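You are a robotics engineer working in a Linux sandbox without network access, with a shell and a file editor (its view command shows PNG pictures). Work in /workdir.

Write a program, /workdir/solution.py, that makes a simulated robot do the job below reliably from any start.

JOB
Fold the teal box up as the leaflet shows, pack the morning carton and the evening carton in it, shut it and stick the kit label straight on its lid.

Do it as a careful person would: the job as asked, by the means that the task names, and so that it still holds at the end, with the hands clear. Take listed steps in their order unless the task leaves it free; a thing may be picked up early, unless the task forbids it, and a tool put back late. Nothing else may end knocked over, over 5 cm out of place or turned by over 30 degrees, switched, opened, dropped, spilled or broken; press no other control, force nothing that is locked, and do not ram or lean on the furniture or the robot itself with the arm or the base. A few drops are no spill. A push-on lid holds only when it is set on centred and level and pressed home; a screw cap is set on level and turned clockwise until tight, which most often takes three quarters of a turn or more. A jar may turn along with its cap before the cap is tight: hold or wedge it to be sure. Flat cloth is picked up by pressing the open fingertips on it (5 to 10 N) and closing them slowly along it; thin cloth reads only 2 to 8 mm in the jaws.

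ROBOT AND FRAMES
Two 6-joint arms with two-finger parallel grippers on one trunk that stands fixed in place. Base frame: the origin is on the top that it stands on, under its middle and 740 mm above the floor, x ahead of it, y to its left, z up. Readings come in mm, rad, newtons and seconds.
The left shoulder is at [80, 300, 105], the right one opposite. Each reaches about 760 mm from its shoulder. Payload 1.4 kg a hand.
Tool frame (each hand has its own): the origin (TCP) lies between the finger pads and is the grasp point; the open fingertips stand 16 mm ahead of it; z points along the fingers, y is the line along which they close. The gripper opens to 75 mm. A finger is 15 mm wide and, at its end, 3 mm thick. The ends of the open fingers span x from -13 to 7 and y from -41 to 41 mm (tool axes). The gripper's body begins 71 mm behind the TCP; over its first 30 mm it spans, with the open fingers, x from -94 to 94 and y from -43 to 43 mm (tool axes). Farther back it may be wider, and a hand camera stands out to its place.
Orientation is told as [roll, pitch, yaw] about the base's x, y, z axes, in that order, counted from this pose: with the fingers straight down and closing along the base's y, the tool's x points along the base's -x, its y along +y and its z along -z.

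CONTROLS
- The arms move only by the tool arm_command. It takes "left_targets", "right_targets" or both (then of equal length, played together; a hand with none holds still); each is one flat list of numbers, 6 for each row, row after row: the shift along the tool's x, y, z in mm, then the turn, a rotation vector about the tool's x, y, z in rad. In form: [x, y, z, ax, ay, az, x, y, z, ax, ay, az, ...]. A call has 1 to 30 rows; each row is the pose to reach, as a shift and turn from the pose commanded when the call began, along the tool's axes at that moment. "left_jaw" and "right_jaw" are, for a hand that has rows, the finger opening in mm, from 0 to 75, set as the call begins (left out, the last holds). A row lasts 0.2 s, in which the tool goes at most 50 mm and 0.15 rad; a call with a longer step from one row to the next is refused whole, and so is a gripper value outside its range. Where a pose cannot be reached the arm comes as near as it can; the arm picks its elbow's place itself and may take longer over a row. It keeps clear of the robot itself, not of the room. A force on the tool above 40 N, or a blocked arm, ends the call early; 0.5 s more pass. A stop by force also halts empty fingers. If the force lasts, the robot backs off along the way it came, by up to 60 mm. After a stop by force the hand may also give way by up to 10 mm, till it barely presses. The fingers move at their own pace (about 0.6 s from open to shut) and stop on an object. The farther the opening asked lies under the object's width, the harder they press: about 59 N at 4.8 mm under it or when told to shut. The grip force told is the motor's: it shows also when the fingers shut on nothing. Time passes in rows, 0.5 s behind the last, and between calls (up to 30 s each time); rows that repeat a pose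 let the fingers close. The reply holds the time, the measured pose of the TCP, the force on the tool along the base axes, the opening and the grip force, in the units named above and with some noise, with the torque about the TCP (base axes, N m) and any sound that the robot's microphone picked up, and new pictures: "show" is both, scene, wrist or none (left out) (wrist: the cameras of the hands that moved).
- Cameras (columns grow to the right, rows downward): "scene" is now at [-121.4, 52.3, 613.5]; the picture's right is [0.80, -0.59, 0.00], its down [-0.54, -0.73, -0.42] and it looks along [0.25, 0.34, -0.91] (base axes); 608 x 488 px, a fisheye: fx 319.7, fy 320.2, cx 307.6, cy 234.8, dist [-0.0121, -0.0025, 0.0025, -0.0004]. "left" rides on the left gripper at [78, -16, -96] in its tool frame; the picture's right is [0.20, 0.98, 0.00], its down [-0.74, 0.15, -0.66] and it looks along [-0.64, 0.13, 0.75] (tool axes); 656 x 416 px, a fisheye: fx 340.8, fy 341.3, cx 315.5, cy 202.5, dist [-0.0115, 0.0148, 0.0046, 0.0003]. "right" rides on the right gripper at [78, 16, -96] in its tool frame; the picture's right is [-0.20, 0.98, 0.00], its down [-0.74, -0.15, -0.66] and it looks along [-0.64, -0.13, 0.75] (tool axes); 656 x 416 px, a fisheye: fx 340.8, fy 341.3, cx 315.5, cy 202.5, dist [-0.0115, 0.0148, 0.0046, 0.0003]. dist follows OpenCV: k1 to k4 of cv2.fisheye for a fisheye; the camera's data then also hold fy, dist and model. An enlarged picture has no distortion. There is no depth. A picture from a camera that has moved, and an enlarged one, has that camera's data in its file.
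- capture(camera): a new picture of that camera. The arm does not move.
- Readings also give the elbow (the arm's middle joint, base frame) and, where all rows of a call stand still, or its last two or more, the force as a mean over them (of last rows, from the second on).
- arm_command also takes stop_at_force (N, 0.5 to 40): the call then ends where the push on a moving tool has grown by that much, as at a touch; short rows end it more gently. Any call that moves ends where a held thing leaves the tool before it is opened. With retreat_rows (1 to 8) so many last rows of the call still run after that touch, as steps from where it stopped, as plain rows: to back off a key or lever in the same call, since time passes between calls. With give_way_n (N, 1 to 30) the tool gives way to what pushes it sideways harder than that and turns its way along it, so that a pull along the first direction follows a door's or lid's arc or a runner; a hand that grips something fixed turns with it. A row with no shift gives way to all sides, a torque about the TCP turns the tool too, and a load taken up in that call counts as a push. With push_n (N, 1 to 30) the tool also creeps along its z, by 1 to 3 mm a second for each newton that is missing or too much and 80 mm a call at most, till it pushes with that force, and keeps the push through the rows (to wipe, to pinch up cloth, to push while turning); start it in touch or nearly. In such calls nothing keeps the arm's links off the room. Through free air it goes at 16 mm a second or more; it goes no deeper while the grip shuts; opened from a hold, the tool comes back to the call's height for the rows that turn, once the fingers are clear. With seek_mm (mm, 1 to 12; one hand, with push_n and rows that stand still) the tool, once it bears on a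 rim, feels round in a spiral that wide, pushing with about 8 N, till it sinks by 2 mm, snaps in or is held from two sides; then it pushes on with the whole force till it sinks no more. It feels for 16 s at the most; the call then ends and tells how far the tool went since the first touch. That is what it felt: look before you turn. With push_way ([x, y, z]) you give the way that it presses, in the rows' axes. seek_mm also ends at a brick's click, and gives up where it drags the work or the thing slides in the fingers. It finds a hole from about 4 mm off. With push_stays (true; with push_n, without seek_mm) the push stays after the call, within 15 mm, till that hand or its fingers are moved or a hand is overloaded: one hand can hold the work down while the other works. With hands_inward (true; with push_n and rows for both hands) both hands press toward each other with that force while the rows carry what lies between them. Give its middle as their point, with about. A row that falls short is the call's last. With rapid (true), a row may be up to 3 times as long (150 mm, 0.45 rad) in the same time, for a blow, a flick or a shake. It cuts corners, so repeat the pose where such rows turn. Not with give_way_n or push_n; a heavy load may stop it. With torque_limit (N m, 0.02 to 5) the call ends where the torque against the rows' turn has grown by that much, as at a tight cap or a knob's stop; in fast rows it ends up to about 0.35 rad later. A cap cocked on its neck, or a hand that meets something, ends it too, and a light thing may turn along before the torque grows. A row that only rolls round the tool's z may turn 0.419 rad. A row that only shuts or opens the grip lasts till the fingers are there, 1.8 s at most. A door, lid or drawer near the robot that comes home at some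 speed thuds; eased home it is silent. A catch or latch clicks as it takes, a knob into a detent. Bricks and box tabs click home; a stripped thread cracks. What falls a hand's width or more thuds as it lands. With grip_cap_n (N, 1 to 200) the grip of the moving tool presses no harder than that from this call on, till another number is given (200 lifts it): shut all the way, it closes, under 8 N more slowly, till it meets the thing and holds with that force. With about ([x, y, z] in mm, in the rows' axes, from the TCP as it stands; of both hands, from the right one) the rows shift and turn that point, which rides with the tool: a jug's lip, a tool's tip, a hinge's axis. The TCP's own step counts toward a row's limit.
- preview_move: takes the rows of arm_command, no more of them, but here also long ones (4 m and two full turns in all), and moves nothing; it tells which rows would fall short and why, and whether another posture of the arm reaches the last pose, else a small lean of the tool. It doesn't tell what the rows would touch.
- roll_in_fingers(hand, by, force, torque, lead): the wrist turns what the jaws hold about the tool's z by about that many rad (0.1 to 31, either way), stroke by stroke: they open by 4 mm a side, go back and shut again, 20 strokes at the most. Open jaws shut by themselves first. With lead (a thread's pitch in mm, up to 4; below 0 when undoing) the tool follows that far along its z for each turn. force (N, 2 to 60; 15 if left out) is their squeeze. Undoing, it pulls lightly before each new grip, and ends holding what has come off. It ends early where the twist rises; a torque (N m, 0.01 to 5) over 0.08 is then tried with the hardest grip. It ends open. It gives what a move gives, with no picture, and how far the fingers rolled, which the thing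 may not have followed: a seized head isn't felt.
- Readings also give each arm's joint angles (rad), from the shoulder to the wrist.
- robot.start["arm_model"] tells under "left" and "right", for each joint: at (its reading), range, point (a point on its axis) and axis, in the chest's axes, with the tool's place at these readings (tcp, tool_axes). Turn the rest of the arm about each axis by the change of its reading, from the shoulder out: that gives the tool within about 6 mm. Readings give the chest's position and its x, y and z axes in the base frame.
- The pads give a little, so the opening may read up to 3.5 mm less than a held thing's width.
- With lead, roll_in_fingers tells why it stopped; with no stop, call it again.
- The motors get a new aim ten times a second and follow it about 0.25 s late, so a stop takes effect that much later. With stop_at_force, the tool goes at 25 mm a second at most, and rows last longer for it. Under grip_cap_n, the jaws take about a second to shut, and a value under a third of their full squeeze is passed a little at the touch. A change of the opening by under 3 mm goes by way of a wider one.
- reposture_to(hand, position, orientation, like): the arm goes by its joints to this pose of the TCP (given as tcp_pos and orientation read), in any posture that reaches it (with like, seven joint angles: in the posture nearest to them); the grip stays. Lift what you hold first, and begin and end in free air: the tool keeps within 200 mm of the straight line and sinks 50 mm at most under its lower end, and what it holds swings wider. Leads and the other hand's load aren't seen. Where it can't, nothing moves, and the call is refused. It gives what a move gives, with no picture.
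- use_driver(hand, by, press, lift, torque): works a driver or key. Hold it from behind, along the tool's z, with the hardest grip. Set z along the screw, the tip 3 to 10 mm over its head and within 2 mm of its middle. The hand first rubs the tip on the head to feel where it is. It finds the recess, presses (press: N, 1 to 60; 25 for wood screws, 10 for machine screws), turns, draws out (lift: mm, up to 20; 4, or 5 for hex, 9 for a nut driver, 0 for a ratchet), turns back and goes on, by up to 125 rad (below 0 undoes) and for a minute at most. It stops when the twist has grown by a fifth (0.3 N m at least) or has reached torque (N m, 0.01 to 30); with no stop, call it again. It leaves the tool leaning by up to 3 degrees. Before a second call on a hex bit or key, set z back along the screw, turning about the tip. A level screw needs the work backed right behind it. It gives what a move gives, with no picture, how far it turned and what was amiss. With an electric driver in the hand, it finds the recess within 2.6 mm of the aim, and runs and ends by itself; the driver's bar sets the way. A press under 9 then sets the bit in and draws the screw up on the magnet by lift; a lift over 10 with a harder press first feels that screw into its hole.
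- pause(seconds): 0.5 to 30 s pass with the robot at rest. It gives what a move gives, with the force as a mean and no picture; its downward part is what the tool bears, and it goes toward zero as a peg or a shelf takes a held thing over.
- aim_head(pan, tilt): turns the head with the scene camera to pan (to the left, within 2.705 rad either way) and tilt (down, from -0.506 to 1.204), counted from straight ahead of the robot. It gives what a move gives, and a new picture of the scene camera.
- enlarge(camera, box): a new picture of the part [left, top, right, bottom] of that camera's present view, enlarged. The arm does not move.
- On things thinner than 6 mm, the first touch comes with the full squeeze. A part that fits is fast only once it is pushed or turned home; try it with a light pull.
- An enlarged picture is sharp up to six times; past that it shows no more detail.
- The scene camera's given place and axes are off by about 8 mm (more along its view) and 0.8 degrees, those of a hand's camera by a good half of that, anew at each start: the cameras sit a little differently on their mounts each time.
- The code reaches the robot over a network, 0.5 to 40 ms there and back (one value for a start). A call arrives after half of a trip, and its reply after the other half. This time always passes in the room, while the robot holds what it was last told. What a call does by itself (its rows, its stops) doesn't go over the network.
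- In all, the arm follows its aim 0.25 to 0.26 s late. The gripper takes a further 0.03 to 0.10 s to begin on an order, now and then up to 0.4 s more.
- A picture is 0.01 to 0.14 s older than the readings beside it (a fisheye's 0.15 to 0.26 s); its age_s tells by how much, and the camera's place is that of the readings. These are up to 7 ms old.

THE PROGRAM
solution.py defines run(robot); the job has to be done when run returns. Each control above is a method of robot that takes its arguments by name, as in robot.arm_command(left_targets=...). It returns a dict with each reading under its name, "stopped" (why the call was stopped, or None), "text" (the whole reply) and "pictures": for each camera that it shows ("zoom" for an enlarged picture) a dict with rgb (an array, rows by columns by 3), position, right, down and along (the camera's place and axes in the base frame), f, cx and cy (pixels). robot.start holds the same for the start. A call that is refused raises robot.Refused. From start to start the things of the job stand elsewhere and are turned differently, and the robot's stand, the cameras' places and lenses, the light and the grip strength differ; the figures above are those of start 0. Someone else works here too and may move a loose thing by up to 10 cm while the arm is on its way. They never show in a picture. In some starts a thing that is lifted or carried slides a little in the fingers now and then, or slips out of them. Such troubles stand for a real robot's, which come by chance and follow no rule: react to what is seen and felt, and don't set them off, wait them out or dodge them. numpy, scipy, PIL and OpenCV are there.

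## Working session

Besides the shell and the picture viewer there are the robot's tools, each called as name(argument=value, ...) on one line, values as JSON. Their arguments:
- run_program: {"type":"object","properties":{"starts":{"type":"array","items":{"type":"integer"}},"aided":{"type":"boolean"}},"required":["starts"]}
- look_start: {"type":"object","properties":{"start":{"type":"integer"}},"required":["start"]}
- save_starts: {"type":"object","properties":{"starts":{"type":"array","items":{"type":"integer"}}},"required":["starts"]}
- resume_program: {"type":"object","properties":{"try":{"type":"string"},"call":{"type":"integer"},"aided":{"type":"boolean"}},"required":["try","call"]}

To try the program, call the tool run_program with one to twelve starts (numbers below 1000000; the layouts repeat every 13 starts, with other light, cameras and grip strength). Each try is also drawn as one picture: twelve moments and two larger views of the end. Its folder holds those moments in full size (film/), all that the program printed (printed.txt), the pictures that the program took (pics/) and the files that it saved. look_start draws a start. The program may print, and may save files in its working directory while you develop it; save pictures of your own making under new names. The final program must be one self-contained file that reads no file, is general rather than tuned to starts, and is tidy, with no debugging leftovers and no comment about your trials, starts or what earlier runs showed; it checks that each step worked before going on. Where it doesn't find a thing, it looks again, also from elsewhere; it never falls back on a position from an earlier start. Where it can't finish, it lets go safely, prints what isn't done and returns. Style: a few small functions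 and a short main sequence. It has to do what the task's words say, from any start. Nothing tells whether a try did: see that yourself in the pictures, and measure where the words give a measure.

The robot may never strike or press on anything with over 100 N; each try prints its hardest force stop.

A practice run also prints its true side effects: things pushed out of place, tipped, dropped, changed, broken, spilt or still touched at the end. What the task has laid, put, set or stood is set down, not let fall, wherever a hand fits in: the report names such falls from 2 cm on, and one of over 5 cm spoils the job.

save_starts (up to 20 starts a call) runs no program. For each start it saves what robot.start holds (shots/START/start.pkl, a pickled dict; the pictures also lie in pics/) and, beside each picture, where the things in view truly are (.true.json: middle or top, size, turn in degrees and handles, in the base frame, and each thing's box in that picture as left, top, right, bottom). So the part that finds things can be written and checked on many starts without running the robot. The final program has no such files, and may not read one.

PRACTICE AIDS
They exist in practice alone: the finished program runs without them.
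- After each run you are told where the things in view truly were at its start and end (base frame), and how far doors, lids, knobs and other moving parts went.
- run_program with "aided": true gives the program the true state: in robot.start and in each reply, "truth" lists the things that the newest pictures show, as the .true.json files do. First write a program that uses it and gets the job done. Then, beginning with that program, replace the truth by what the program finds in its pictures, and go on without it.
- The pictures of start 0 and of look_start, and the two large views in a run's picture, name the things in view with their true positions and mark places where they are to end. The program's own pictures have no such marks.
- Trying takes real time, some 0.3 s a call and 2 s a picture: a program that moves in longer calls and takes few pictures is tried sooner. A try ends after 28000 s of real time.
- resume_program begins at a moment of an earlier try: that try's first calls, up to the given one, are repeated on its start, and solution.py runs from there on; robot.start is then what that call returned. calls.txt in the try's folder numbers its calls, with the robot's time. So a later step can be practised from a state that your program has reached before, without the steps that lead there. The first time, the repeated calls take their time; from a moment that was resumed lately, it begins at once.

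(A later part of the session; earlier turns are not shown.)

```bash
cd /workdir/dev; cat lab.py use.sh fake.py calls.py show.py main.py; cat cal.py see.py
```

```text
"""development helpers"""
import pickle, os, re, glob, numpy as np
from rig import *
from rig0 import Rec
np.set_printoptions(precision=1,suppress=True,linewidth=200)
LONG={'front wall':'front','back wall':'back','tuck flap':'tuck','outer wall':'outer','wall top':'top','inner wall':'inner','lid wing':'wing'}
def pname(n):
    n=n.replace('teal box ','')
    for a,b in LONG.items(): n=n.replace(a,b)
    return n
def short(n): return n if n in ('lid','tuck') else n[0].upper() if ' ' not in n else n[0]+''.join(w[0] for w in n.split()[1:]).upper()
def angles(r): return {pname(t['name']):t['now'] for t in r.get('truth',[]) if 'now' in t and t['name'].startswith('teal')}
def thing(r,name='teal box'): return ([t for t in r.get('truth',[]) if t['name']==name]+[None])[0]
def tplace(t): return place(*t['centre'][:2],np.radians(t['yaw']))
def tline(r):
    b=thing(r)
    return (f"box{[int(v) for v in b['centre']]}{b['yaw']:.0f}/{b['tilt']} ".replace(', ',',') if b else '')+' '.join(f'{short(k)}{v:.0f}' for k,v in sorted(angles(r).items()) if abs(v)>1.5)
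def fmt(v): return '('+' '.join(f'{x:.1f}' for x in v)+')'
NO=lambda:int(re.search(r'start(\d+)',os.getcwd()).group(1))
def note(rig,tag,*arms,point=TIP,box=False):
    o=''
    for a in arms:
        m=np.array([a.side,1,1]);I=inverse(rig.box);w=a.where(point)
        o+=f'{a.hand[0]}:{fmt(w)} e{fmt(w-m*carry(I@a.goal,m[[1,0,2]]*point))} F{fmt(m*(I[:3,:3]@a.felt))} w{a.width:.1f} '
    if box: o+=f'B{fmt(place_of(rig.box)*[1,1,57.3])} '+' '.join(f'{short(k)}{v:.0f}' for k,v in sorted(rig.folds.items()))+' |'
    print(f'[{rig.robot.n}]',tag,o,tline(rig.state),*rig.robot.__dict__.pop('heard',[]),file=rig.out,flush=True)
    if hasattr(rig.robot,'report'): rig.robot.report(tag)
EDGE=[350,305,320,320,0,315,0,300,315,322,367,0,320]
def survey(rig):
    import json
    no=NO()%13;T={t['name']:t for t in json.load(open(f'/workdir/shots/{no}/pics/000_scene.true.json'))['things']}
    LAB={4:(243,-424,-94),11:(185,-477,-90)};MORE={6:{},9:{}}
    lab=tplace(T['kit label']) if 'kit label' in T else place(*LAB[no][:2],np.radians(LAB[no][2]))
    rig.things={'feeder':lab@shift(y=40),**{n:tplace(T[n+' carton']) for n in ('morning','evening') if n+' carton' in T}}
    rig.edge,rig.wall_ahead,rig.wall_behind=(EDGE[no],2000,-135) if EDGE[no] else (600,405,-2000)
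    if rig.box is None:
        rig.box=tplace(T['teal box'])
        for a in rig.arms.values(): a.park()
    if not rig.fake:
        head(rig);rig.box=getattr(rig,'gauge',np.eye(4))@tplace(thing(rig.state))
    note(rig,'survey',box=True)
def head(rig): rig.scene=View(rig.call('aim_head',pan=float(np.arctan2(rig.box[1,3],400)),tilt=1.05)['pictures']['scene'])
def zoom(rig,p=(0,0,30),half=90):
    if rig.fake: return
    u,v=rig.scene.pixels(carry(rig.box,p));u=np.clip(u,half,608-half);v=np.clip(v,half,488-half)
    return View(rig.robot.enlarge(camera='scene',box=[int(u-half),int(v-half),int(u+half),int(v+half)])['pictures']['zoom'])
class Lab(Rig):
    def __init__(s,robot):
        s.fake=hasattr(type(robot),'report')
        super().__init__(robot if s.fake else Rec(robot)); s.out=open('out.txt','w');s.stage=0
        if s.fake: robot.rig=s
        if robot.start['clock']>0.5:
            d=pickle.load(open(min(glob.glob(f'/workdir/dev/saves/{NO()}_*.pkl'),key=lambda f:abs(float(f.split('_')[-1][:-4])-robot.start['clock'])),'rb'));s.robot.n=d.pop('n')
            for h,a in d.pop('arms').items(): s.arms[h].__dict__.update(a);s.arms[h].hear(robot.start)
            s.__dict__.update(d)
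    def save(s,name):
        if s.fake: return
        d={k:v for k,v in s.__dict__.items() if k not in ('robot','state','arms','out')};d['n']=s.robot.n
        d['arms']={h:{k:v for k,v in a.__dict__.items() if k!='rig'} for h,a in s.arms.items()}
        pickle.dump(d,open(f'{s.state["clock"]:.1f}.save','wb'));print(f'=== call {s.robot.n} t={s.state["clock"]} next: {name}',file=s.out,flush=True)
def staged(robot,stages,upto=None):
    rig=Lab(robot);names=[n for n,_ in stages];first=names.index(rig.stage) if rig.stage else 0
    if rig.fake: stages=[s for s in stages if s[0] not in os.environ.get('SKIP','').split(',')]
    for name,f in stages[first:]:
        rig.stage=name;rig.save(name)
        if name==upto: break
        try: f(rig)
        except Exception as e:
            if rig.fake: raise
            import traceback;print('FAILED',repr(e)[:200],[f'{t.name}:{t.lineno}' for t in traceback.extract_tb(e.__traceback__)[1:]],file=rig.out,flush=True);note(rig,'then',*rig.arms.values());rig.stage='fail';rig.save('fail');break
    return rig
#!/bin/sh
# use.sh MOD [UPTO]: points solution.py at dev/MOD.py and gathers the saved stages
printf 'import sys; sys.path.insert(0,"/workdir/dev")\nimport %s\ndef run(robot): %s.run(robot,"%s")\n' $1 $1 $2 > /workdir/solution.py
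for f in /workdir/runs/*/*.save; do [ -f $f ] && cp -u $f /workdir/dev/saves/$(echo $f | sed 's/.*start\([0-9]*\)[^/]*\/\(.*\).save/\1_\2.pkl/'); done; true
"""kinematic stand-in for the robot: python3 fake.py MOD STARTS [FROM] ; reports limits, steps and near misses per note()"""
import sys,os,pickle,importlib,numpy as np
from geo import *
os.environ['FAKE']='1'
FIX=[('table',np.eye(4),blk((-300,900),(-900,900),(-50,0))),('pole',np.eye(4),cyl((0,0,0),(0,0,600),22)),('polefoot',np.eye(4),cyl((0,0,0),(0,0,40),50))]+[(n,shift(60,y),cyl((0,0,0),(0,0,100),42)) for n,y in (('footL',300),('footR',-300))]
SHAPE={'feeder':blk((-60,60),(-59,59),(0,75)),'morning':blk((-46,46),(-22,22),(0,17)),'evening':blk((-46,46),(-22,22),(0,17))}
D=Dist(FIX+[(n,np.eye(4),v) for n,v in SHAPE.items()])
BOX=int(os.environ.get('BOX',0));DRAW=os.environ.get('DRAW','').split(',');IMS=[]
class Refused(Exception): pass
class Fake:
    Refused=Refused
    def __init__(s,no):
        s.start=pickle.load(open(f'/workdir/shots/{no%13}/start.pkl','rb'));s.st=dict(s.start);s.T={h:rpy_pose(s.st[h+'_tcp_pos'],s.st[h+'_orientation']) for h in SIDE};s.n=0;s.t=0;s.bad={};s.no=no
    def flag(s,k,v): s.bad[k]=min(v,s.bad.get(k,99))
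    def pieces(s): return [arm_pieces(h,joints(h,s.T[h]),s.st[h+'_gripper_width']) for h in SIDE]
    def report(s,tag):
        if s.bad: print(f'{s.no} [{s.n}] {tag}:',', '.join(f'{k} {v:.2g}' for k,v in sorted(s.bad.items(),key=lambda x:x[1])[:7]))
        s.bad={}
        if any(d and tag.startswith(d) for d in DRAW):
            B=s.rig.box;ps=s.true()[0]+s.true()[1]+box_pieces(B,s.rig.folds)+s.things()+FIX[1:]
            for e in ((60,-330,420),(0,420,330)):
                im=draw(ps,eye(carry(B,e),carry(B,[0,0,60])),f=520)[0];cv2.putText(im,tag,(4,14),0,.5,(200,0,0));IMS.append(im)
    def things(s): return [(n,T,SHAPE[n]) for n,T in s.rig.things.items() if n in SHAPE]
    def true(s,i=-1):
        return [arm_pieces(h,joints(h,a.log[i][0]) if getattr(a,'log',0) else joints(h,a.goal),s.st[h+'_gripper_width']) for h,a in s.rig.arms.items()]
    def set(s,h,T):
        s.T[h]=T;s.st=dict(s.st);T=forward(h,s.rig.arms[h].wanted);s.st[h+'_tcp_pos']=T[:3,3];s.st[h+'_orientation']=pose_rpy(T)
    def reposture_to(s,hand,position,orientation):
        s.n+=1;s.t+=1.3;s.set(hand,rpy_pose(position,orientation));return s.st
    def arm_command(s,**k):
        s.n+=1;n=max(len(k.get(h+'_targets',[])) for h in SIDE)//6
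        for h in SIDE:
            if h+'_jaw' in k: s.st[h+'_gripper_width']=k[h+'_jaw']
        for i in range(n):
            P=s.true(i)
            for d,a,b in D.near(*P,5)[:1]: s.flag('ARMS '+a[:3]+'/'+b[:3],d)
            C=[arm_pieces(h,joints(h,s.T[h]@from_row(np.array(k[h+'_targets'][6*i:6*i+6])) if h+'_targets' in k else s.T[h]),s.st[h+'_gripper_width']) for h in SIDE]
            for d,a,b in D.near(*C,2)[:1]: s.flag('GUARD '+a[:3]+'/'+b[:3],d)
            for h,p in zip(SIDE,P):
                if h+'_targets' not in k: continue
                T=s.rig.arms[h].log[i][0];m=margin(h,T)
                if m<.06: q=joints(h,T);s.flag(f'LIMIT {h} J{1+np.minimum(q-LOW,HIGH-q).argmin()}',m)
                for d,a,b in D.near(p[3:],FIX+s.things()+p[:1],8):
                    if not (b=='table' and a[1]=='f' and a[3] in '01'): s.flag(a[:4]+'/'+b,d)
                if BOX:
                    for d,a,b in D.near(p[3:],box_pieces(s.rig.box,s.rig.folds),2):
                        if not (a[1]=='f' and a[3]=='0' and BOX==1): s.flag(a[:3]+'/'+b,d)
        for h in SIDE:
            if h+'_targets' in k:
                P=[s.T[h]@from_row(r) for r in np.reshape(k[h+'_targets'],(-1,6))]
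                for a,b in zip([s.T[h]]+P,P):
                    r=to_row(inverse(a)@b)
                    if np.linalg.norm(r[:3])>50 or np.linalg.norm(r[3:])>.15: s.flag('STEP '+h,-np.linalg.norm(r[3:]))
                s.set(h,P[-1]);s.rig.arms[h].log=None
        s.t+=.2*n+.5;return s.st
    def pause(s,seconds): s.n+=1;s.t+=seconds;return s.st
    def aim_head(s,**k): s.n+=1;return s.st
    def capture(s,**k): s.n+=1;return s.st
    def enlarge(s,**k): s.n+=1;return dict(s.st,pictures={'zoom':s.start['pictures']['scene']})
if __name__=='__main__':
    import rig
    rows=rig.Arm.rows
    def logged(a,path): a.log=path;return rows(a,path)
    rig.Arm.rows=logged
    m=importlib.import_module(sys.argv[1])
    for no in (range(13) if sys.argv[2]=='all' else map(int,sys.argv[2].split(','))):
        os.makedirs(f'/tmp/fake_start{no}',exist_ok=True);os.chdir(f'/tmp/fake_start{no}')
        f=Fake(no)
        try: m.run(f,*sys.argv[3:4])
        except rig.Trouble as e: print('TROUBLE',e)
        f.report('end');print(no,'calls',f.n,'time',round(f.t),'box',place_of(f.rig.box))
    if IMS:
        from mont import mont;mont(IMS,4,400)
"""calls.py RUN A B: truth and forces per call"""
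from ana import *
from lab import tline
L=load(sys.argv[1])
for n in range(int(sys.argv[2]),int(sys.argv[3])+1):
    r=L[n]
    if 'left_force' in r: print(n,r['name'],r['clock'],*[f"{h[0]}:{np.round(r[h+'_tcp_pos'])} F{r[h+'_force']} w{r[h+'_gripper_width']}" for h in SIDE],tline(r),r['stopped'] or '')
"""show.py RUN COLS WIDTH calls... : pictures of these calls from the run's log -> pics/m.png"""
from ana import *
L=load(sys.argv[1]);ims=[]
for a in sys.argv[4:] or [n for n in L if L[n]['name'] in ('enlarge','capture')]:
    n=int(a);im=lp(L[n])['rgb'].copy();w=int(sys.argv[3]);im=cv2.resize(im,(w,im.shape[0]*w//im.shape[1]),interpolation=cv2.INTER_AREA);cv2.putText(im,str(n),(3,14),0,.5,(255,255,0));ims.append(im)
mont(ims,int(sys.argv[2]),int(sys.argv[3]))
from fold import *
from lab import *
import lay
def cal(rig):
    survey(rig);B=rig.box
    if rig.fake:
        if not os.environ.get('LAY'): rig.box=working_place(rig);return
        Arm.look=lambda a:None;lay.sight_blank=lay.sight_fingertips=lambda *a:None;lay.fit_errors=lambda s,t,B:({h:ERROR_MEAN for h in SIDE},B,0)
    calibrate(rig);rig.gauge=rig.box@inverse(B)
def run(robot,upto=None):
    staged(robot,[('cal',cal),('lay',lay_out),('back',bend_back),('front1',bend_front),('back2',raise_back),('ears',ears),('side1',side1),('end',lambda r:0)],upto)
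from see import *

# Joint zeros, flex of joints 2 to 5 under gravity, pose of the arm's foot, pose of the camera on its mount.
ERROR_MEAN = np.array([0] * 6 + [0.0015, 0.001, 0.01, 0.02] + [0] * 12, float)
ERROR_SPREAD = np.array([0.025] * 6 + [0.001, 0.001, 0.005, 0.008] + [3, 3, 3, 0.02, 0.02, 1e-6] + [4, 4, 7] + [0.006] * 3)


def mount(hand):
    s = SIDE[hand]
    return aim([78.3, -16.3 * s, -96.8], [-0.642, 0.134 * s, 0.755], [0.204 * s, 0.979, 0])


def gravity_torques(hand, q):
    """Rough load of the arm's own weight on joints 2 to 5, in N m."""
    frames = links(hand, q)
    centres = [carry(F, c) for F, c in zip(frames, ([0, 0, 132], [122, 0, 54], [55, 0, 0], [5, 0, 0], [-40, 0, -90]))]
    masses = np.array([1.5, 1.0, 0.47, 0.4, 0.7])
    torques = []
    for i, F in enumerate(frames[:4]):
        lever, axis = masses[i:] @ (centres[i:] - F[:3, 3]), F[:3, 1] if i < 3 else SIDE[hand] * F[:3, 2]
        torques.append(9.81e-3 * (lever[0] * axis[1] - lever[1] * axis[0]))
    return np.array(torques)


def true_pose(hand, errors, q, torques=None):
    torques = gravity_torques(hand, q) if torques is None else torques
    foot = shift(60, 300 * SIDE[hand], 64)
    bent = q + errors[:6] + np.r_[0, errors[6:10] * torques, 0]
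    return foot @ from_row(errors[10:16]) @ inverse(foot) @ forward(hand, bent)


def fit_errors(sights, tips, blank):
    """Errors of both arms and the blank's place that explain what the hands saw, and what is left unexplained.

    sights: (hand, joints, camera pose in the blank's frame, weights); tips: (hand, view, fingertip pixels)
    """
    loads, n = [gravity_torques(hand, q) for hand, q, *_ in sights], len(ERROR_MEAN)

    def unpack(v):
        errors = {hand: ERROR_MEAN + ERROR_SPREAD * v[i * n:(i + 1) * n] for i, hand in enumerate(SIDE)}
        return errors, blank @ place(*v[2 * n:] * [30, 30, 0.1])

    def misses(v):
        errors, B = unpack(v)
        mounts = {hand: mount(hand) @ from_row(errors[hand][16:]) for hand in SIDE}
        out = [v]
        for (hand, q, seen, weights), load in zip(sights, loads):
            camera = true_pose(hand, errors[hand], q, load) @ mounts[hand]
            out.append(weights @ to_row(inverse(B @ seen) @ camera) / 0.3)
        for hand, view, pixels in tips:
            out.append((view.pixels(TIP_MARKS, mounts[hand]) - pixels).ravel() / 0.7)
        return np.concatenate(out)

    fit = least_squares(misses, np.zeros(2 * n + 3), method="lm", ftol=1e-3)
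    return *unpack(fit.x), fit.fun[len(fit.x):].std()
import cv2
import numpy as np
from scipy.ndimage import map_coordinates
from scipy.optimize import least_squares
from scipy.spatial.transform import Rotation
from box import *


class View:
    """A picture with its lens; points are given in the camera's own frame."""

    def __init__(self, picture):
        self.data, self.rgb = picture, picture["rgb"]
        axes = np.array([picture["right"], picture["down"], picture["along"]]).T
        self.told = frame(Rotation.from_matrix(axes).as_matrix(), picture["position"])
        self.pose = self.told
        r, g, b = cv2.split(self.rgb.astype(np.float32))
        self.teal = cv2.GaussianBlur(np.minimum(g, b + 10) - r, (0, 0), 0.7)
        self.level = np.median(self.teal[self.teal > 25]) if (self.teal > 25).any() else 50.0

    def pixels(self, points, pose=None):
        d = carry(inverse(self.pose if pose is None else pose), points)
        p = self.data
        if p.get("model") == "fisheye":
            r = np.maximum(np.hypot(d[..., 0], d[..., 1]), 1e-9)
            angle = np.arctan2(r, d[..., 2])
            scale = angle * np.polyval([*p["dist"][::-1], 1], angle**2) / r
        else:
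            scale = 1 / np.maximum(d[..., 2], 1e-6)
        return d[..., :2] * scale[..., None] * [p["f"], p.get("fy", p["f"])] + [p["cx"], p["cy"]]

    def plan(self, image, plane, xs, ys):
        """The image as it lies in the xy plane of a frame, rows along ys."""
        X, Y = np.meshgrid(xs, ys)
        uv = self.pixels(carry(plane, np.dstack([X, Y, 0 * X]))).astype(np.float32)
        return cv2.remap(image, uv[..., 0], uv[..., 1], cv2.INTER_LINEAR)


def silhouette(view, camera, folds):
    """Rim points that outline the box for a camera given in the box's frame: panels, points, pixels, outward ways."""
    inside = np.array([carry(inverse(F), camera[:3, 3])[2] > 0 for F in panel_frames(folds).values()])
    points = RIM_POINT + np.outer(inside[RIM_PANEL], [0, 0, CARD])
    uv, ahead = (view.pixels(folded(folds, RIM_PANEL, points + d * RIM_WAY), camera) for d in (0, 0.5))
    covered = np.zeros(view.teal.shape, np.uint8)
    for number in range(len(PANELS)):
        cv2.fillPoly(covered, [np.round(np.clip(uv[RIM_PANEL == number], -9999, 9999)).astype(np.int32)], 1)
    out = unit((ahead - uv + 1e-9) @ [[0, 1], [-1, 0]])
    cover = [sum(map_coordinates(covered, (uv + s * d * out).T[::-1], order=0, cval=9) for d in (3, 6)) for s in (1, -1)]
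    keep = (cover[0] + cover[1] == 2) & (cover[0] != 1) & RIM_WAY.any(1)
    return RIM_PANEL[keep], points[keep], uv[keep], (out * (1.0 - cover[0][:, None]))[keep]


def teal_edges(view, camera, folds, reach):
    """The silhouette's points for which the teal ends within reach: panels, points, found pixels, outward ways."""
    panels, points, uv, out = silhouette(view, camera, folds)
    steps = np.arange(-reach - 3, reach + 3.01, 0.5)
    line = uv[:, None] + steps[None, :, None] * out[:, None]
    teal = map_coordinates(view.teal, [line[..., 1], line[..., 0]], order=1, cval=np.nan)
    drop = np.nan_to_num(teal[:, :-8] - teal[:, 8:], nan=-99) - 0.002 * view.level * np.abs(steps[4:-4])
    k = np.clip(drop.argmax(1), 2, len(steps) - 11)
    window = teal[np.arange(len(k))[:, None], k[:, None] + np.arange(-2, 11)]
    weight = np.clip(-np.diff(window), 0, None) ** 2
    at = steps[k] - 0.75 + 0.5 * (weight @ np.arange(12)) / (weight.sum(1) + 1e-9)
    found = (window[:, 0] - window[:, -1] > 0.5 * view.level) & np.isfinite(at)
    return panels[found], points[found], (uv + at[:, None] * out)[found], out[found]


def edge_misses(view, camera, folds, edges):
    panels, points, uv, out = edges
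    return ((view.pixels(folded(folds, panels, points), camera) - uv) * out).sum(1)


def match_blank(view, guess, span, angles, cell=2.5):
    """Best place of the flat blank's shape in the view within span of a guess, and how well it fits."""
    n, m = int(290 / cell), int(span / cell)
    grid = np.arange(-n - m, n + m + 1) * cell
    seen = view.plan((view.teal > 0.5 * view.level).astype(np.float32), guess @ shift(z=CARD), grid, grid)
    best = (-1.0, guess)
    for angle in angles:
        filled = np.zeros((2 * n + 1, 2 * n + 1), np.float32)
        corners = np.round(carry(turn("z", angle), RIM_POINT)[:, :2] / cell + n).astype(np.int32)
        for number in range(len(PANELS)):
            cv2.fillPoly(filled, [corners[RIM_PANEL == number]], 1)
        rim = filled - cv2.GaussianBlur(filled, (0, 0), 12 / cell)
        _, score, _, (i, j) = cv2.minMaxLoc(cv2.matchTemplate(seen, rim / (rim * filled).sum(), cv2.TM_CCORR))
        if score > best[0]:
            best = (score, guess @ shift((i - m) * cell, (j - m) * cell) @ turn("z", angle))
    return best[1], best[0]


def sight_blank(view, guess):
    """The camera's pose in the flat blank's frame with a weight matrix for its errors, or None."""
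    camera = inverse(match_blank(view, guess, 60, np.radians(np.arange(-8, 9, 2)))[0]) @ view.pose
    for reach in (20, 14, 8, 4, 3):
        edges = teal_edges(view, camera, {}, reach)
        if len(edges[0]) < 50:
            return None

        def misses(row):
            return np.r_[edge_misses(view, camera @ from_row(row), {}, edges), 0.03 * row[:3], 6 * row[3:]]

        fit = least_squares(misses, np.zeros(6), loss="cauchy", f_scale=reach / 6, x_scale=[1] * 3 + [0.004] * 3)
        camera = camera @ from_row(fit.x)
    good = np.abs(fit.fun[:-6]) < 1.0
    if good.sum() < 50 or good.mean() < 0.7:
        return None
    J = np.array([(misses(d) - misses(-d))[:-6][good] / (2 * d.sum()) for d in np.diag([0.1] * 3 + [5e-4] * 3)])
    return camera, np.linalg.cholesky(J @ J.T / good.sum() + 1e-9 * np.eye(6)).T


def fit_box(views, box, folds, loose, reaches=(16, 10, 5, 3)):
    """The box's place and the angles of its loose creases in the views, and how many edge points bear them out."""

    def unpack(v):
        return box @ place(*v[:3] * [15, 15, 0.1]), {**folds, **{n: folds[n] + 8 * d for n, d in zip(loose, v[3:])}}

    def misses(v):
        B, angles = unpack(v)
        return np.concatenate([v] + [edge_misses(w, inverse(B) @ w.pose, angles, e) for w, e in zip(views, edges)])

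    v = np.zeros(3 + len(loose))
    for reach in reaches:
        B, angles = unpack(v)
        edges = [teal_edges(view, inverse(B) @ view.pose, angles, reach) for view in views]
        v = least_squares(misses, v, loss="cauchy", f_scale=reach / 5, ftol=1e-3).x
    return *unpack(v), (np.abs(misses(v)[len(v):]) < 1.5).sum()


TIP_MARKS = np.array([[5.7, 38.3, 15.0], [5.7, -38.3, 15.0]])


def sight_fingertips(views, mount):
    """Pixels of the two open fingertips, which alone stay dark in all of a hand's views."""
    bright, tips = np.sort([view.rgb[..., 1] for view in views], 0)[-2].astype(np.float32), []
    for mark in TIP_MARKS:
        tip, root = views[0].pixels([mark, mark + [-4, 3 * np.sign(mark[1]), -35]], mount)
        u, v = np.round(tip).astype(int)
        patch = cv2.resize(bright[v - 45:v + 75, u - 60:u + 60], None, fx=4, fy=4, interpolation=cv2.INTER_CUBIC)
        dark = patch < (np.percentile(patch, 5) + np.percentile(patch[:100], 30)) / 2
        _, labels, stats, _ = cv2.connectedComponentsWithStats(dark.astype(np.uint8))
        rows, cols = np.nonzero(labels == 1 + stats[1:, cv2.CC_STAT_AREA].argmax())
        spots = (np.c_[cols, rows] - 1.5) / 4 + [u - 60, v - 45]
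        ahead = spots @ unit(tip - root)
        tips.append(spots[ahead > ahead.max() - 1.5].mean(0))
    return np.array(tips)
```

```bash
cd /workdir/dev; python3 calls.py 056 434 446 | sed 's/ [lr][BF]E[0-9]*//g; s/ [lr][IO][0-9]*//g'; cat ../runs/056*/out.txt | sed 's/ [lr][BF]E[0-9]*//g; s/ [lr][IO][0-9]*//g'; cat geo.py tf.py rig0.py ana.py
```

```text
434 arm_command 1020.1 l:[252.  38.  34.] F[0.1, 0.2, 0.2] w29.6 r:[ 329. -378.  225.] F[-1.4, -0.5, -0.8] w0.1 box[249,-54,2]-99/0 B86 F84 lT91 lW90 rT91 tuck56 
435 arm_command 1021.2 l:[254.  38.  96.] F[-1.4, 2.4, -3.8] w29.6 r:[ 330. -377.  225.] F[-1.1, -0.2, -1.1] w0.1 box[249,-54,2]-99/0 B86 F84 lT91 lW90 rT91 rW88 tuck56 
436 aim_head 1022.2 l:[254.  38.  96.] F[-0.3, -0.1, -2.8] w29.6 r:[ 330. -377.  225.] F[-1.0, -0.2, -1.4] w0.1 box[249,-54,2]-99/0 B86 F84 lW90 rT91 rW88 tuck56 
437 arm_command 1025.1 l:[254.  38.  96.] F[-0.3, 0.2, -1.1] w29.6 r:[ 222. -148.  110.] F[3.1, -2.6, 1.0] w0.1 box[249,-54,2]-99/0 B86 F84 lW90 rT91 rW88 tuck56 
438 arm_command 1027.8 l:[254.  37.  97.] F[-0.4, -0.6, -2.0] w29.6 r:[ 222. -146.   75.] F[1.5, 0.2, 12.8] w0.1 box[249,-54,2]-99/0 B86 F84 lW90 rT91 rW88 tuck56 
439 arm_command 1034.5 l:[340.   0. 219.] F[-2.2, 4.9, -3.1] w44.3 r:[ 223. -147.   75.] F[1.5, 0.6, 12.9] w0.1 box[249,-54,2]-99/0 B84 F84 lW73 rT91 rW88 tuck56 
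440 arm_command 1035.4 l:[304. -45. 232.] F[-0.8, 3.1, -3.8] w44.3 r:[ 222. -147.   75.] F[1.7, -0.1, 13.3] w0.1 box[249,-54,2]-99/0 B84 F84 lW73 rT91 rW88 tuck56 
441 arm_command 1038.3 l:[272. -41. 168.] F[1.7, -1.3, 4.6] w44.2 r:[ 222. -147.   74.] F[1.6, 0.2, 12.6] w0.1 box[249,-54,2]-99/0 B84 F84 lW73 lid10 rT91 rW88 tuck104 
442 arm_command 1039.6 l:[261. -40. 160.] F[2.2, -1.7, 5.5] w44.2 r:[ 222. -147.   74.] F[1.6, 0.5, 12.7] w0.1 box[249,-54,2]-99/0 B87 F84 lW73 lid13 rT91 rW88 tuck107 
443 arm_command 1040.9 l:[251. -39. 155.] F[0.6, 1.1, 7.2] w44.8 r:[ 222. -147.   74.] F[2.3, 0.5, 13.2] w0.1 box[249,-54,2]-99/0 B89 F84 lW73 lid14 rT91 rW88 tuck108 
444 arm_command 1042.7 l:[196. -30. 220.] F[1.5, 3.1, -4.0] w44.8 r:[ 222. -146.   74.] F[1.9, -0.4, 13.9] w0.1 box[249,-54,2]-99/0 B91 F84 lW73 rT91 rW88 tuck61 
445 arm_command 1044.6 l:[196. -30. 220.] F[0.0, 2.5, -1.8] w44.8 r:[ 222. -143.  110.] F[-0.1, 0.7, -2.6] w0.1 box[249,-54,2]-99/0 B91 F84 lW73 rT91 rW88 tuck61 
446 arm_command 1047.5 l:[196. -31. 221.] F[0.2, 1.7, -1.3] w44.8 r:[ 329. -377.  225.] F[-0.3, 2.4, -2.3] w0.1 box[249,-54,2]-99/0 B91 F84 lW73 rT91 rW88 tuck61 
=== call 406 t=950.2 next: shut
[409] wing 104 l:(70.8 18.2 106.6) e(-2.7 -0.9 3.5) F(-3.5 2.3 -2.7) w0.0  box[248,-55,2]-100/0 B87 F84 lT92 lW106 rW77 tuck57
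[410] wing 130 l:(58.9 30.2 103.5) e(-0.7 5.2 3.8) F(-0.4 -0.5 0.5) w0.0  box[248,-55,2]-100/0 B87 F84 lT92 lW133 rW77 tuck57
[411] wing 156 l:(47.4 39.3 100.9) e(3.5 6.7 3.2) F(-0.5 -0.2 0.1) w0.0  box[248,-55,2]-100/0 B87 F84 lT92 lW153 lid-3 rW77 tuck56
[414] released  box[248,-55,2]-100/0 B86 F84 lT92 lW90 rW77 tuck56
[423] clamped l:(85.5 -2.2 28.1) e(0.5 2.8 2.1) F(0.2 0.3 -8.6) w8.8  box[248,-54,2]-100/0 B86 F84 lT92 lW90 rW77 tuck56
[426] wing 99 r:(74.7 20.1 104.8) e(-2.2 1.1 1.7) F(0.4 -1.0 1.4) w0.1  box[248,-54,2]-100/0 B86 F84 lT92 lW90 rW96 tuck56
[427] wing 127 r:(58.7 28.8 105.3) e(-1.0 5.6 4.7) F(0.3 -1.5 1.2) w0.1  box[248,-54,2]-100/0 B86 F84 lT92 lW90 rW128 tuck56
[428] wing 156 r:(46.1 36.3 99.2) e(1.8 4.1 2.3) F(-1.3 1.0 -0.3) w0.1  box[248,-54,2]-99/0 B86 F84 lT92 lW90 rW149 tuck56
[431] released  box[249,-54,2]-99/0 B86 F84 lT92 lW90 rT91 rW88
[436] located B(250.4 -57.0 -99.6) B86 F84 lT92 lW90 rT91 rW88 tuck56 | box[249,-54,2]-99/0 B86 F84 lW90 rT91 rW88 tuck56
[438] holding r:(82.0 -14.0 63.5) e(-2.5 -2.0 1.5) F(0.0 -0.2 -11.6) w0.1  box[249,-54,2]-99/0 B86 F84 lW90 rT91 rW88 tuck56
[441] bent l:(0.1 2.1 145.4) e(0.1 -0.0 -0.2) F(-0.1 0.4 -2.4) w44.2  box[249,-54,2]-99/0 B84 F84 lW73 lid10 rT91 rW88 tuck104
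[442] drawn 20 [ 0.1 -6.  -4.6] l:(0.3 -8.3 137.3) e(0.6 6.0 5.1) F(-0.8 0.6 -3.3) w44.2  box[249,-54,2]-99/0 B87 F84 lW73 lid13 rT91 rW88 tuck107
[443] drawn 37 [  4.1 -17.9 -20.1] l:(-1.6 -14.7 134.0) e(-1.5 22.0 29.2) F(-2.0 0.0 -5.5) w44.8  box[249,-54,2]-99/0 B89 F84 lW73 lid14 rT91 rW88 tuck108
the lid sticks
[448] located B(250.4 -57.0 -99.6) B91 F84 lT90 lW73 lid37 rT91 rW88 tuck61 | box[249,-54,2]-99/0 B91 lT90 lW73 rT91 rW88 tuck61
=== call 449 t=1053.2 next: label
[449] grasp 31 [90. 45.] 1  box[249,-54,2]-99/0 B91 lT90 lW73 rT91 rW88 tuck61
[451] scooped l:(447.2 -26.2 92.5) e(-0.0 0.4 -1.2) F(0.5 -0.5 0.9) w49.8  box[249,-54,2]-99/0 B91 lT90 rT91 rW88 tuck61
[455] pinched l:(457.0 -35.2 79.7) e(-2.5 4.0 3.7) F(1.0 -1.4 0.4) w0.0  box[249,-54,2]-99/0 B91 lT90 rT91 rW88 tuck61
[458] peeled l:(446.7 -52.4 138.7) e(-0.0 0.4 -0.6) F(0.2 -0.3 0.4) w0.0  box[249,-54,2]-99/0 B91 lT90 lW73 rT91 rW88 tuck61
{'name': 'kit label', 'centre': [245.0, 372.0, 126.0], 'size': [60.0, 85.0, 0.0], 'yaw': 125.0, 'tilt': 49, 'foot_top_z': [102.0, 150.0]} [273.2 392.2 138.7]
[462] shown l:(30.5 -36.3 154.8) e(0.5 -1.3 -5.2) F(1.3 0.0 1.3) w0.0  box[243,-70,2]-98/0 B91 F84 lT90 lW75 lid2 rT91 rW88 tuck61
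{'name': 'kit label', 'centre': [185.0, -22.0, 146.0], 'size': [60.0, 85.0, 0.0], 'yaw': 78.0, 'tilt': 44, 'foot_top_z': [124.0, 168.0]} [219.7 -20.8 154.8]
[466] shown l:(32.5 -31.0 164.8) e(2.5 4.0 4.8) F(-3.9 -0.9 -1.3) w0.0  box[228,-82,2]-94/0 B91 F84 lT90 lW75 lid11 rT91 rW88 tuck77
{'name': 'kit label', 'centre': [196.0, -5.0, 157.0], 'size': [60.0, 85.0, 0.0], 'yaw': -100.0, 'tilt': 153, 'foot_top_z': [140.0, 174.0]} [225.3 -19.8 164.8]
=== call 469 t=1080.2 next: lay
"""convex-piece model of the arms and the box, a z-buffer renderer and distances"""
import numpy as np, cv2, mujoco
from scipy.spatial import ConvexHull
from box import *
def blk(x,y,z): return np.array([(a,b,c) for a in x for b in y for c in z],float)
def cyl(a,b,r,n=14):
    a,b=np.array(a,float),np.array(b,float);d=unit(b-a);u=unit(np.cross(d,[.3,.5,.8]));v=np.cross(d,u)
    return np.array([e+r*(np.cos(t)*u+np.sin(t)*v) for e in (a,b) for t in np.arange(n)*2*np.pi/n])
SEC=[(16,-5,5.8,0,1.8),(-11,-30,6,0.6,6.6),(-32,-50,6.3,2,15),(-48,-72,6.5,3,21.5),(-58,-94,6.6,3.5,25),(-66,-95,6.6,3.5,25)]
FINGER=[np.array([(x,y,z) for z,x0,x1,y0,y1 in SEC[i:i+2] for x in (x0,x1) for y in (y0,y1)],float) for i in range(5)]
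def parts(h):
    s=SIDE[h];c=np.array([78.3,-16.3*s,-96.8]);C=aim(c,[-.642,.134*s,.755],[.204*s,.979,0])
    return {0:[('upper',np.r_[cyl((0,-32,0),(0,32,0),33),cyl((0,-32,264),(0,32,264),33)])],
     1:[('elbow',np.r_[cyl((0,-46,0),(0,46,0),34),blk((40,70),(-42,42),(35,85))]),('fore',np.r_[blk((70,),(-27,27),(35,85)),cyl((245,-34,60),(245,34,60),31)])],
     2:[('w4',blk((-10,45),(-36,36),(-10,60))),('m5',cyl((74,0,33),(74,0,92),31))],
     3:[('m6',cyl((-32,0,0),(34,0,0),31))],
     4:[('motor',cyl((-44,0,-150),(-44,0,-88),29)),('plate',blk((-95,6.5),(-43,43),(-90,-66))),('lump',blk((-93,-73),(-15,15),(-112,-90))),('stalk',cyl((-18,-4*s,-126),(80,-17*s,-114),6,6)),('cam',carry(C,blk((-12,12),(-12,12),(-26,-2))))]}
def arm_pieces(h,q,w):
    F=links(h,q);o=[(h[0].upper()+n,F[i],v) for i,ps in PARTS[h].items() for n,v in ps]
    for s in (1,-1): o+=[(f"{h[0].upper()}f{'+-'[s<0]}{i}",F[4]@shift(y=s*w/2),v*[1,s,1]) for i,v in enumerate(FINGER)]
    return o
PARTS={h:parts(h) for h in SIDE}
PV={n:np.array([(x,y,z) for x,y in P[3] for z in (0,3)],float) for n,P in PANELS.items()}
def box_pieces(B,A): return [(n,B@F,PV[n]) for n,F in panel_frames(A).items()]
class Dist:
    def __init__(s,extra=()):
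        ps=arm_pieces('left',np.ones(6),0)+arm_pieces('right',np.ones(6),0)+box_pieces(np.eye(4),{})+list(extra);s.id={p[0]:i for i,p in enumerate(ps)}
        x='<mujoco><asset>'+''.join(f'<mesh name="m{i}" vertex="{" ".join(map(str,p[2].ravel()/100))}"/>' for i,p in enumerate(ps))+'</asset><worldbody>'+''.join(f'<body mocap="true"><geom type="mesh" mesh="m{i}"/></body>' for i in range(len(ps)))+'</worldbody></mujoco>'
        s.m=mujoco.MjModel.from_xml_string(x);s.d=mujoco.MjData(s.m)
    def put(s,ps):
        I=[s.id[p[0]] for p in ps];T=np.array([p[1] for p in ps]);s.d.mocap_pos[I]=T[:,:3,3]/100;s.d.mocap_quat[I]=Rotation.from_matrix(T[:,:3,:3]).as_quat()[:,[3,0,1,2]];return np.array(I)
    def near(s,a,b,far=30):
        I,J=s.put(a),s.put(b);mujoco.mj_kinematics(s.m,s.d);P,r=s.d.geom_xpos,s.m.geom_rbound;o=[]
        for i,j in zip(*np.nonzero(np.linalg.norm(P[I,None]-P[J],axis=2)-r[I,None]-r[J]<far/100)):
            d=mujoco.mj_geomDistance(s.m,s.d,I[i],J[j],far/100,None)*100
            if d<far-1e-6 and d!=0: o.append((round(d,1),a[i][0],b[j][0]))
        return sorted(o)
HULL={}
def draw(ps,C,size=(500,400),f=900,proj=None,bg=None):
    W,H=size;Z=np.zeros((H,W),np.float32);im=np.full((H,W,3),225,np.uint8) if bg is None else bg.copy();ID=np.zeros((H,W),np.int32);I=inverse(C)
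    for k,(n,T,v) in enumerate(ps):
        if n not in HULL: hl=ConvexHull(v);HULL[n]=(hl.simplices,hl.equations[:,:3])
        M=I@T;p=carry(M,v)
        if p[:,2].min()<15: continue
        uv=p[:,:2]/p[:,2:]*f+[W/2,H/2] if proj is None else proj(carry(T,v))
        col=np.array((60,190,180) if n in PANELS else (230,140,110) if n[0]=='L' else (130,140,240) if n[0]=='R' else (220,220,120))
        for t,N in zip(HULL[n][0],HULL[n][1]@M[:3,:3].T):
            if N@p[t[0]]>=0: continue
            q=uv[t];x0,y0=np.maximum(np.floor(q.min(0)).astype(int),0);x1,y1=np.minimum(np.ceil(q.max(0)).astype(int)+1,[W,H]);A=np.c_[q,np.ones(3)]
            if x1<=x0 or y1<=y0 or abs(np.linalg.det(A))<.5: continue
            m=np.zeros((y1-y0,x1-x0),np.uint8);cv2.fillConvexPoly(m,((q-[x0,y0])*16).astype(np.int32),1,8,4)
            c=np.linalg.solve(A,1/p[t,2]);z=np.minimum(c[0]*np.arange(x0,x1)+c[1]*np.arange(y0,y1)[:,None]+c[2],(1/p[t,2]).max());m=(m>0)&(z>Z[y0:y1,x0:x1])
            Z[y0:y1,x0:x1][m]=z[m];im[y0:y1,x0:x1][m]=col*(.45+.55*abs(N@unit([-.35,-.6,-.7])));ID[y0:y1,x0:x1][m]=k+1
    e=(ID!=np.roll(ID,1,0))|(ID!=np.roll(ID,1,1));im[e]=im[e]*.5
    return im,ID
def eye(p,at): z=unit(np.array(at,float)-p);return aim(p,z,np.cross(z,[0,0,1]) if abs(z[2])<.999 else [0,-1,0])
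"""fake-run wrapper: TF='mod:f1,f2' FOLDS='{...}' python3 fake.py tf 10"""
from fold import *
from lab import *
import importlib
def run(robot,upto=None):
    m,fs=os.environ['TF'].split(':');m=importlib.import_module(m)
    def start(rig):
        survey(rig);rig.box=place(*eval(os.environ.get('AT','(253,0,-90)'))*np.array([1,1,np.pi/180]));rig.folds=eval(os.environ.get('FOLDS','{}'))
        if os.environ.get('GRIP'): grip_front(rig.arms[os.environ['GRIP']])
    staged(robot,[('start',start)]+[(f,getattr(m,f)) for f in fs.split(',')])
import re, cv2, pickle, time, numpy as np
from kin import *
np.set_printoptions(precision=2,suppress=True,linewidth=170)
class Rec:
    """wraps the robot and records every call"""
    def __init__(s,robot):
        s.r=robot; s.start=robot.start; s.Refused=robot.Refused; s.f=open('log.pkl','wb'); s.n=0; s.last=robot.start
        s.dump('start',{},robot.start)
    def dump(s,name,kw,r):
        r2=dict(r); r2['pictures']={c:{k:v for k,v in p.items() if k!='rgb'} for c,p in r.get('pictures',{}).items()}
        for c,p in r.get('pictures',{}).items(): r2['pictures'][c]['png']=cv2.imencode('.png',p['rgb'])[1]
        pickle.dump((s.n,name,kw,r2,time.time()),s.f); s.f.flush()
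    def __getattr__(s,name):
        if name=='report': raise AttributeError
        def call(**kw):
            s.n+=1
            r=getattr(s.r,name)(**kw); s.dump(name,kw,r); s.last=r
            for l in r['text'].splitlines():
                if name not in ('enlarge','capture') and not re.match(r'(left_|right_|chest|head pan|clock|stops so|\w+ joints allow|picture|truth)',l): s.__dict__.setdefault('heard',[]).append(f'<{s.n}:{l[:110]}>')
            return r
        return call
def project(p,P):
    d=(np.asarray(P,float)-p['position'])@np.array([p['right'],p['down'],p['along']]).T
    if p.get('model')=='fisheye':
        r=np.hypot(d[...,0],d[...,1]); th=np.arctan2(r,d[...,2]); k=p['dist']
        g=th*(1+k[0]*th**2+k[1]*th**4+k[2]*th**6+k[3]*th**8)/np.maximum(r,1e-9)
    else: g=1/d[...,2]
    return np.stack([p['cx']+p['f']*g*d[...,0],p['cy']+p.get('fy',p['f'])*g*d[...,1]],-1)
import sys,glob,pickle,json,numpy as np,cv2
sys.path.insert(0,'/workdir/dev')
from PIL import Image
from kin import *
from rig0 import project
from mont import mont
def rundir(run):
    a=str(run).split("_"); return sorted(glob.glob(f"/workdir/runs/{int(a[0]):03d}_"+(f"start{a[1]}" if len(a)>1 else "*")))[0]
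def load(run):
    out={}
    with open(rundir(run)+'/log.pkl','rb') as f:
        while True:
            try: n,name,kw,r,t=pickle.load(f)
            except EOFError: break
            r['name']=name;r['kw']=kw;r['t']=t;out[n]=r
    return out
def pic(run,n,cam=None):
    f=sorted(glob.glob(f'{rundir(run)}/pics/{n:03d}_{cam or "*"}.png'))[0]
    p=json.load(open(f[:-3]+'json'));p={k:(np.array(v) if isinstance(v,list) else v) for k,v in p.items()};p['rgb']=np.array(Image.open(f).convert('RGB'));return p
def tool(r,h): return rpy_pose(r[h+'_tcp_pos'],r[h+'_orientation'])
def ortho(p,T,xr,yr,s=3,grid=10):
    xs=np.arange(xr[0],xr[1],1/s);ys=np.arange(yr[1],yr[0],-1/s)
    X,Y=np.meshgrid(xs,ys);uv=project(p,carry(T,np.stack([X,Y,0*X],-1))).astype(np.float32)
    im=cv2.remap(p['rgb'],uv[...,0],uv[...,1],cv2.INTER_CUBIC)
    if grid:
        o=im.copy()
        for x in range(int(np.ceil(xr[0]/grid))*grid,xr[1],grid):
            u=int((x-xr[0])*s);cv2.line(o,(u,0),(u,len(ys)),(255,0,0) if x%(5*grid)==0 else (255,255,0),1)
        for y in range(int(np.ceil(yr[0]/grid))*grid,yr[1],grid):
            v=int((yr[1]-y)*s);cv2.line(o,(0,v),(len(xs),v),(255,0,0) if y%(5*grid)==0 else (255,255,0),1)
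        im=cv2.addWeighted(im,.75,o,.25,0)
        for x in range(int(np.ceil(xr[0]/grid/5))*grid*5,xr[1],grid*5): cv2.putText(im,str(x),(int((x-xr[0])*s)+2,12),0,.4,(255,0,255))
        for y in range(int(np.ceil(yr[0]/grid/5))*grid*5,yr[1],grid*5): cv2.putText(im,str(y),(2,int((yr[1]-y)*s)-2),0,.4,(255,0,255))
    return im

def lp(r,cam=None):
    c=cam or list(r['pictures'])[0]; p=dict(r['pictures'][c]); p['rgb']=cv2.imdecode(p['png'],1); return p
def truebox(r):
    t=[x for x in r['truth'] if x['name']=='teal box'][0]
    return shift(*t['centre'][:2],0)@turn('z',np.radians(t['yaw']))
```

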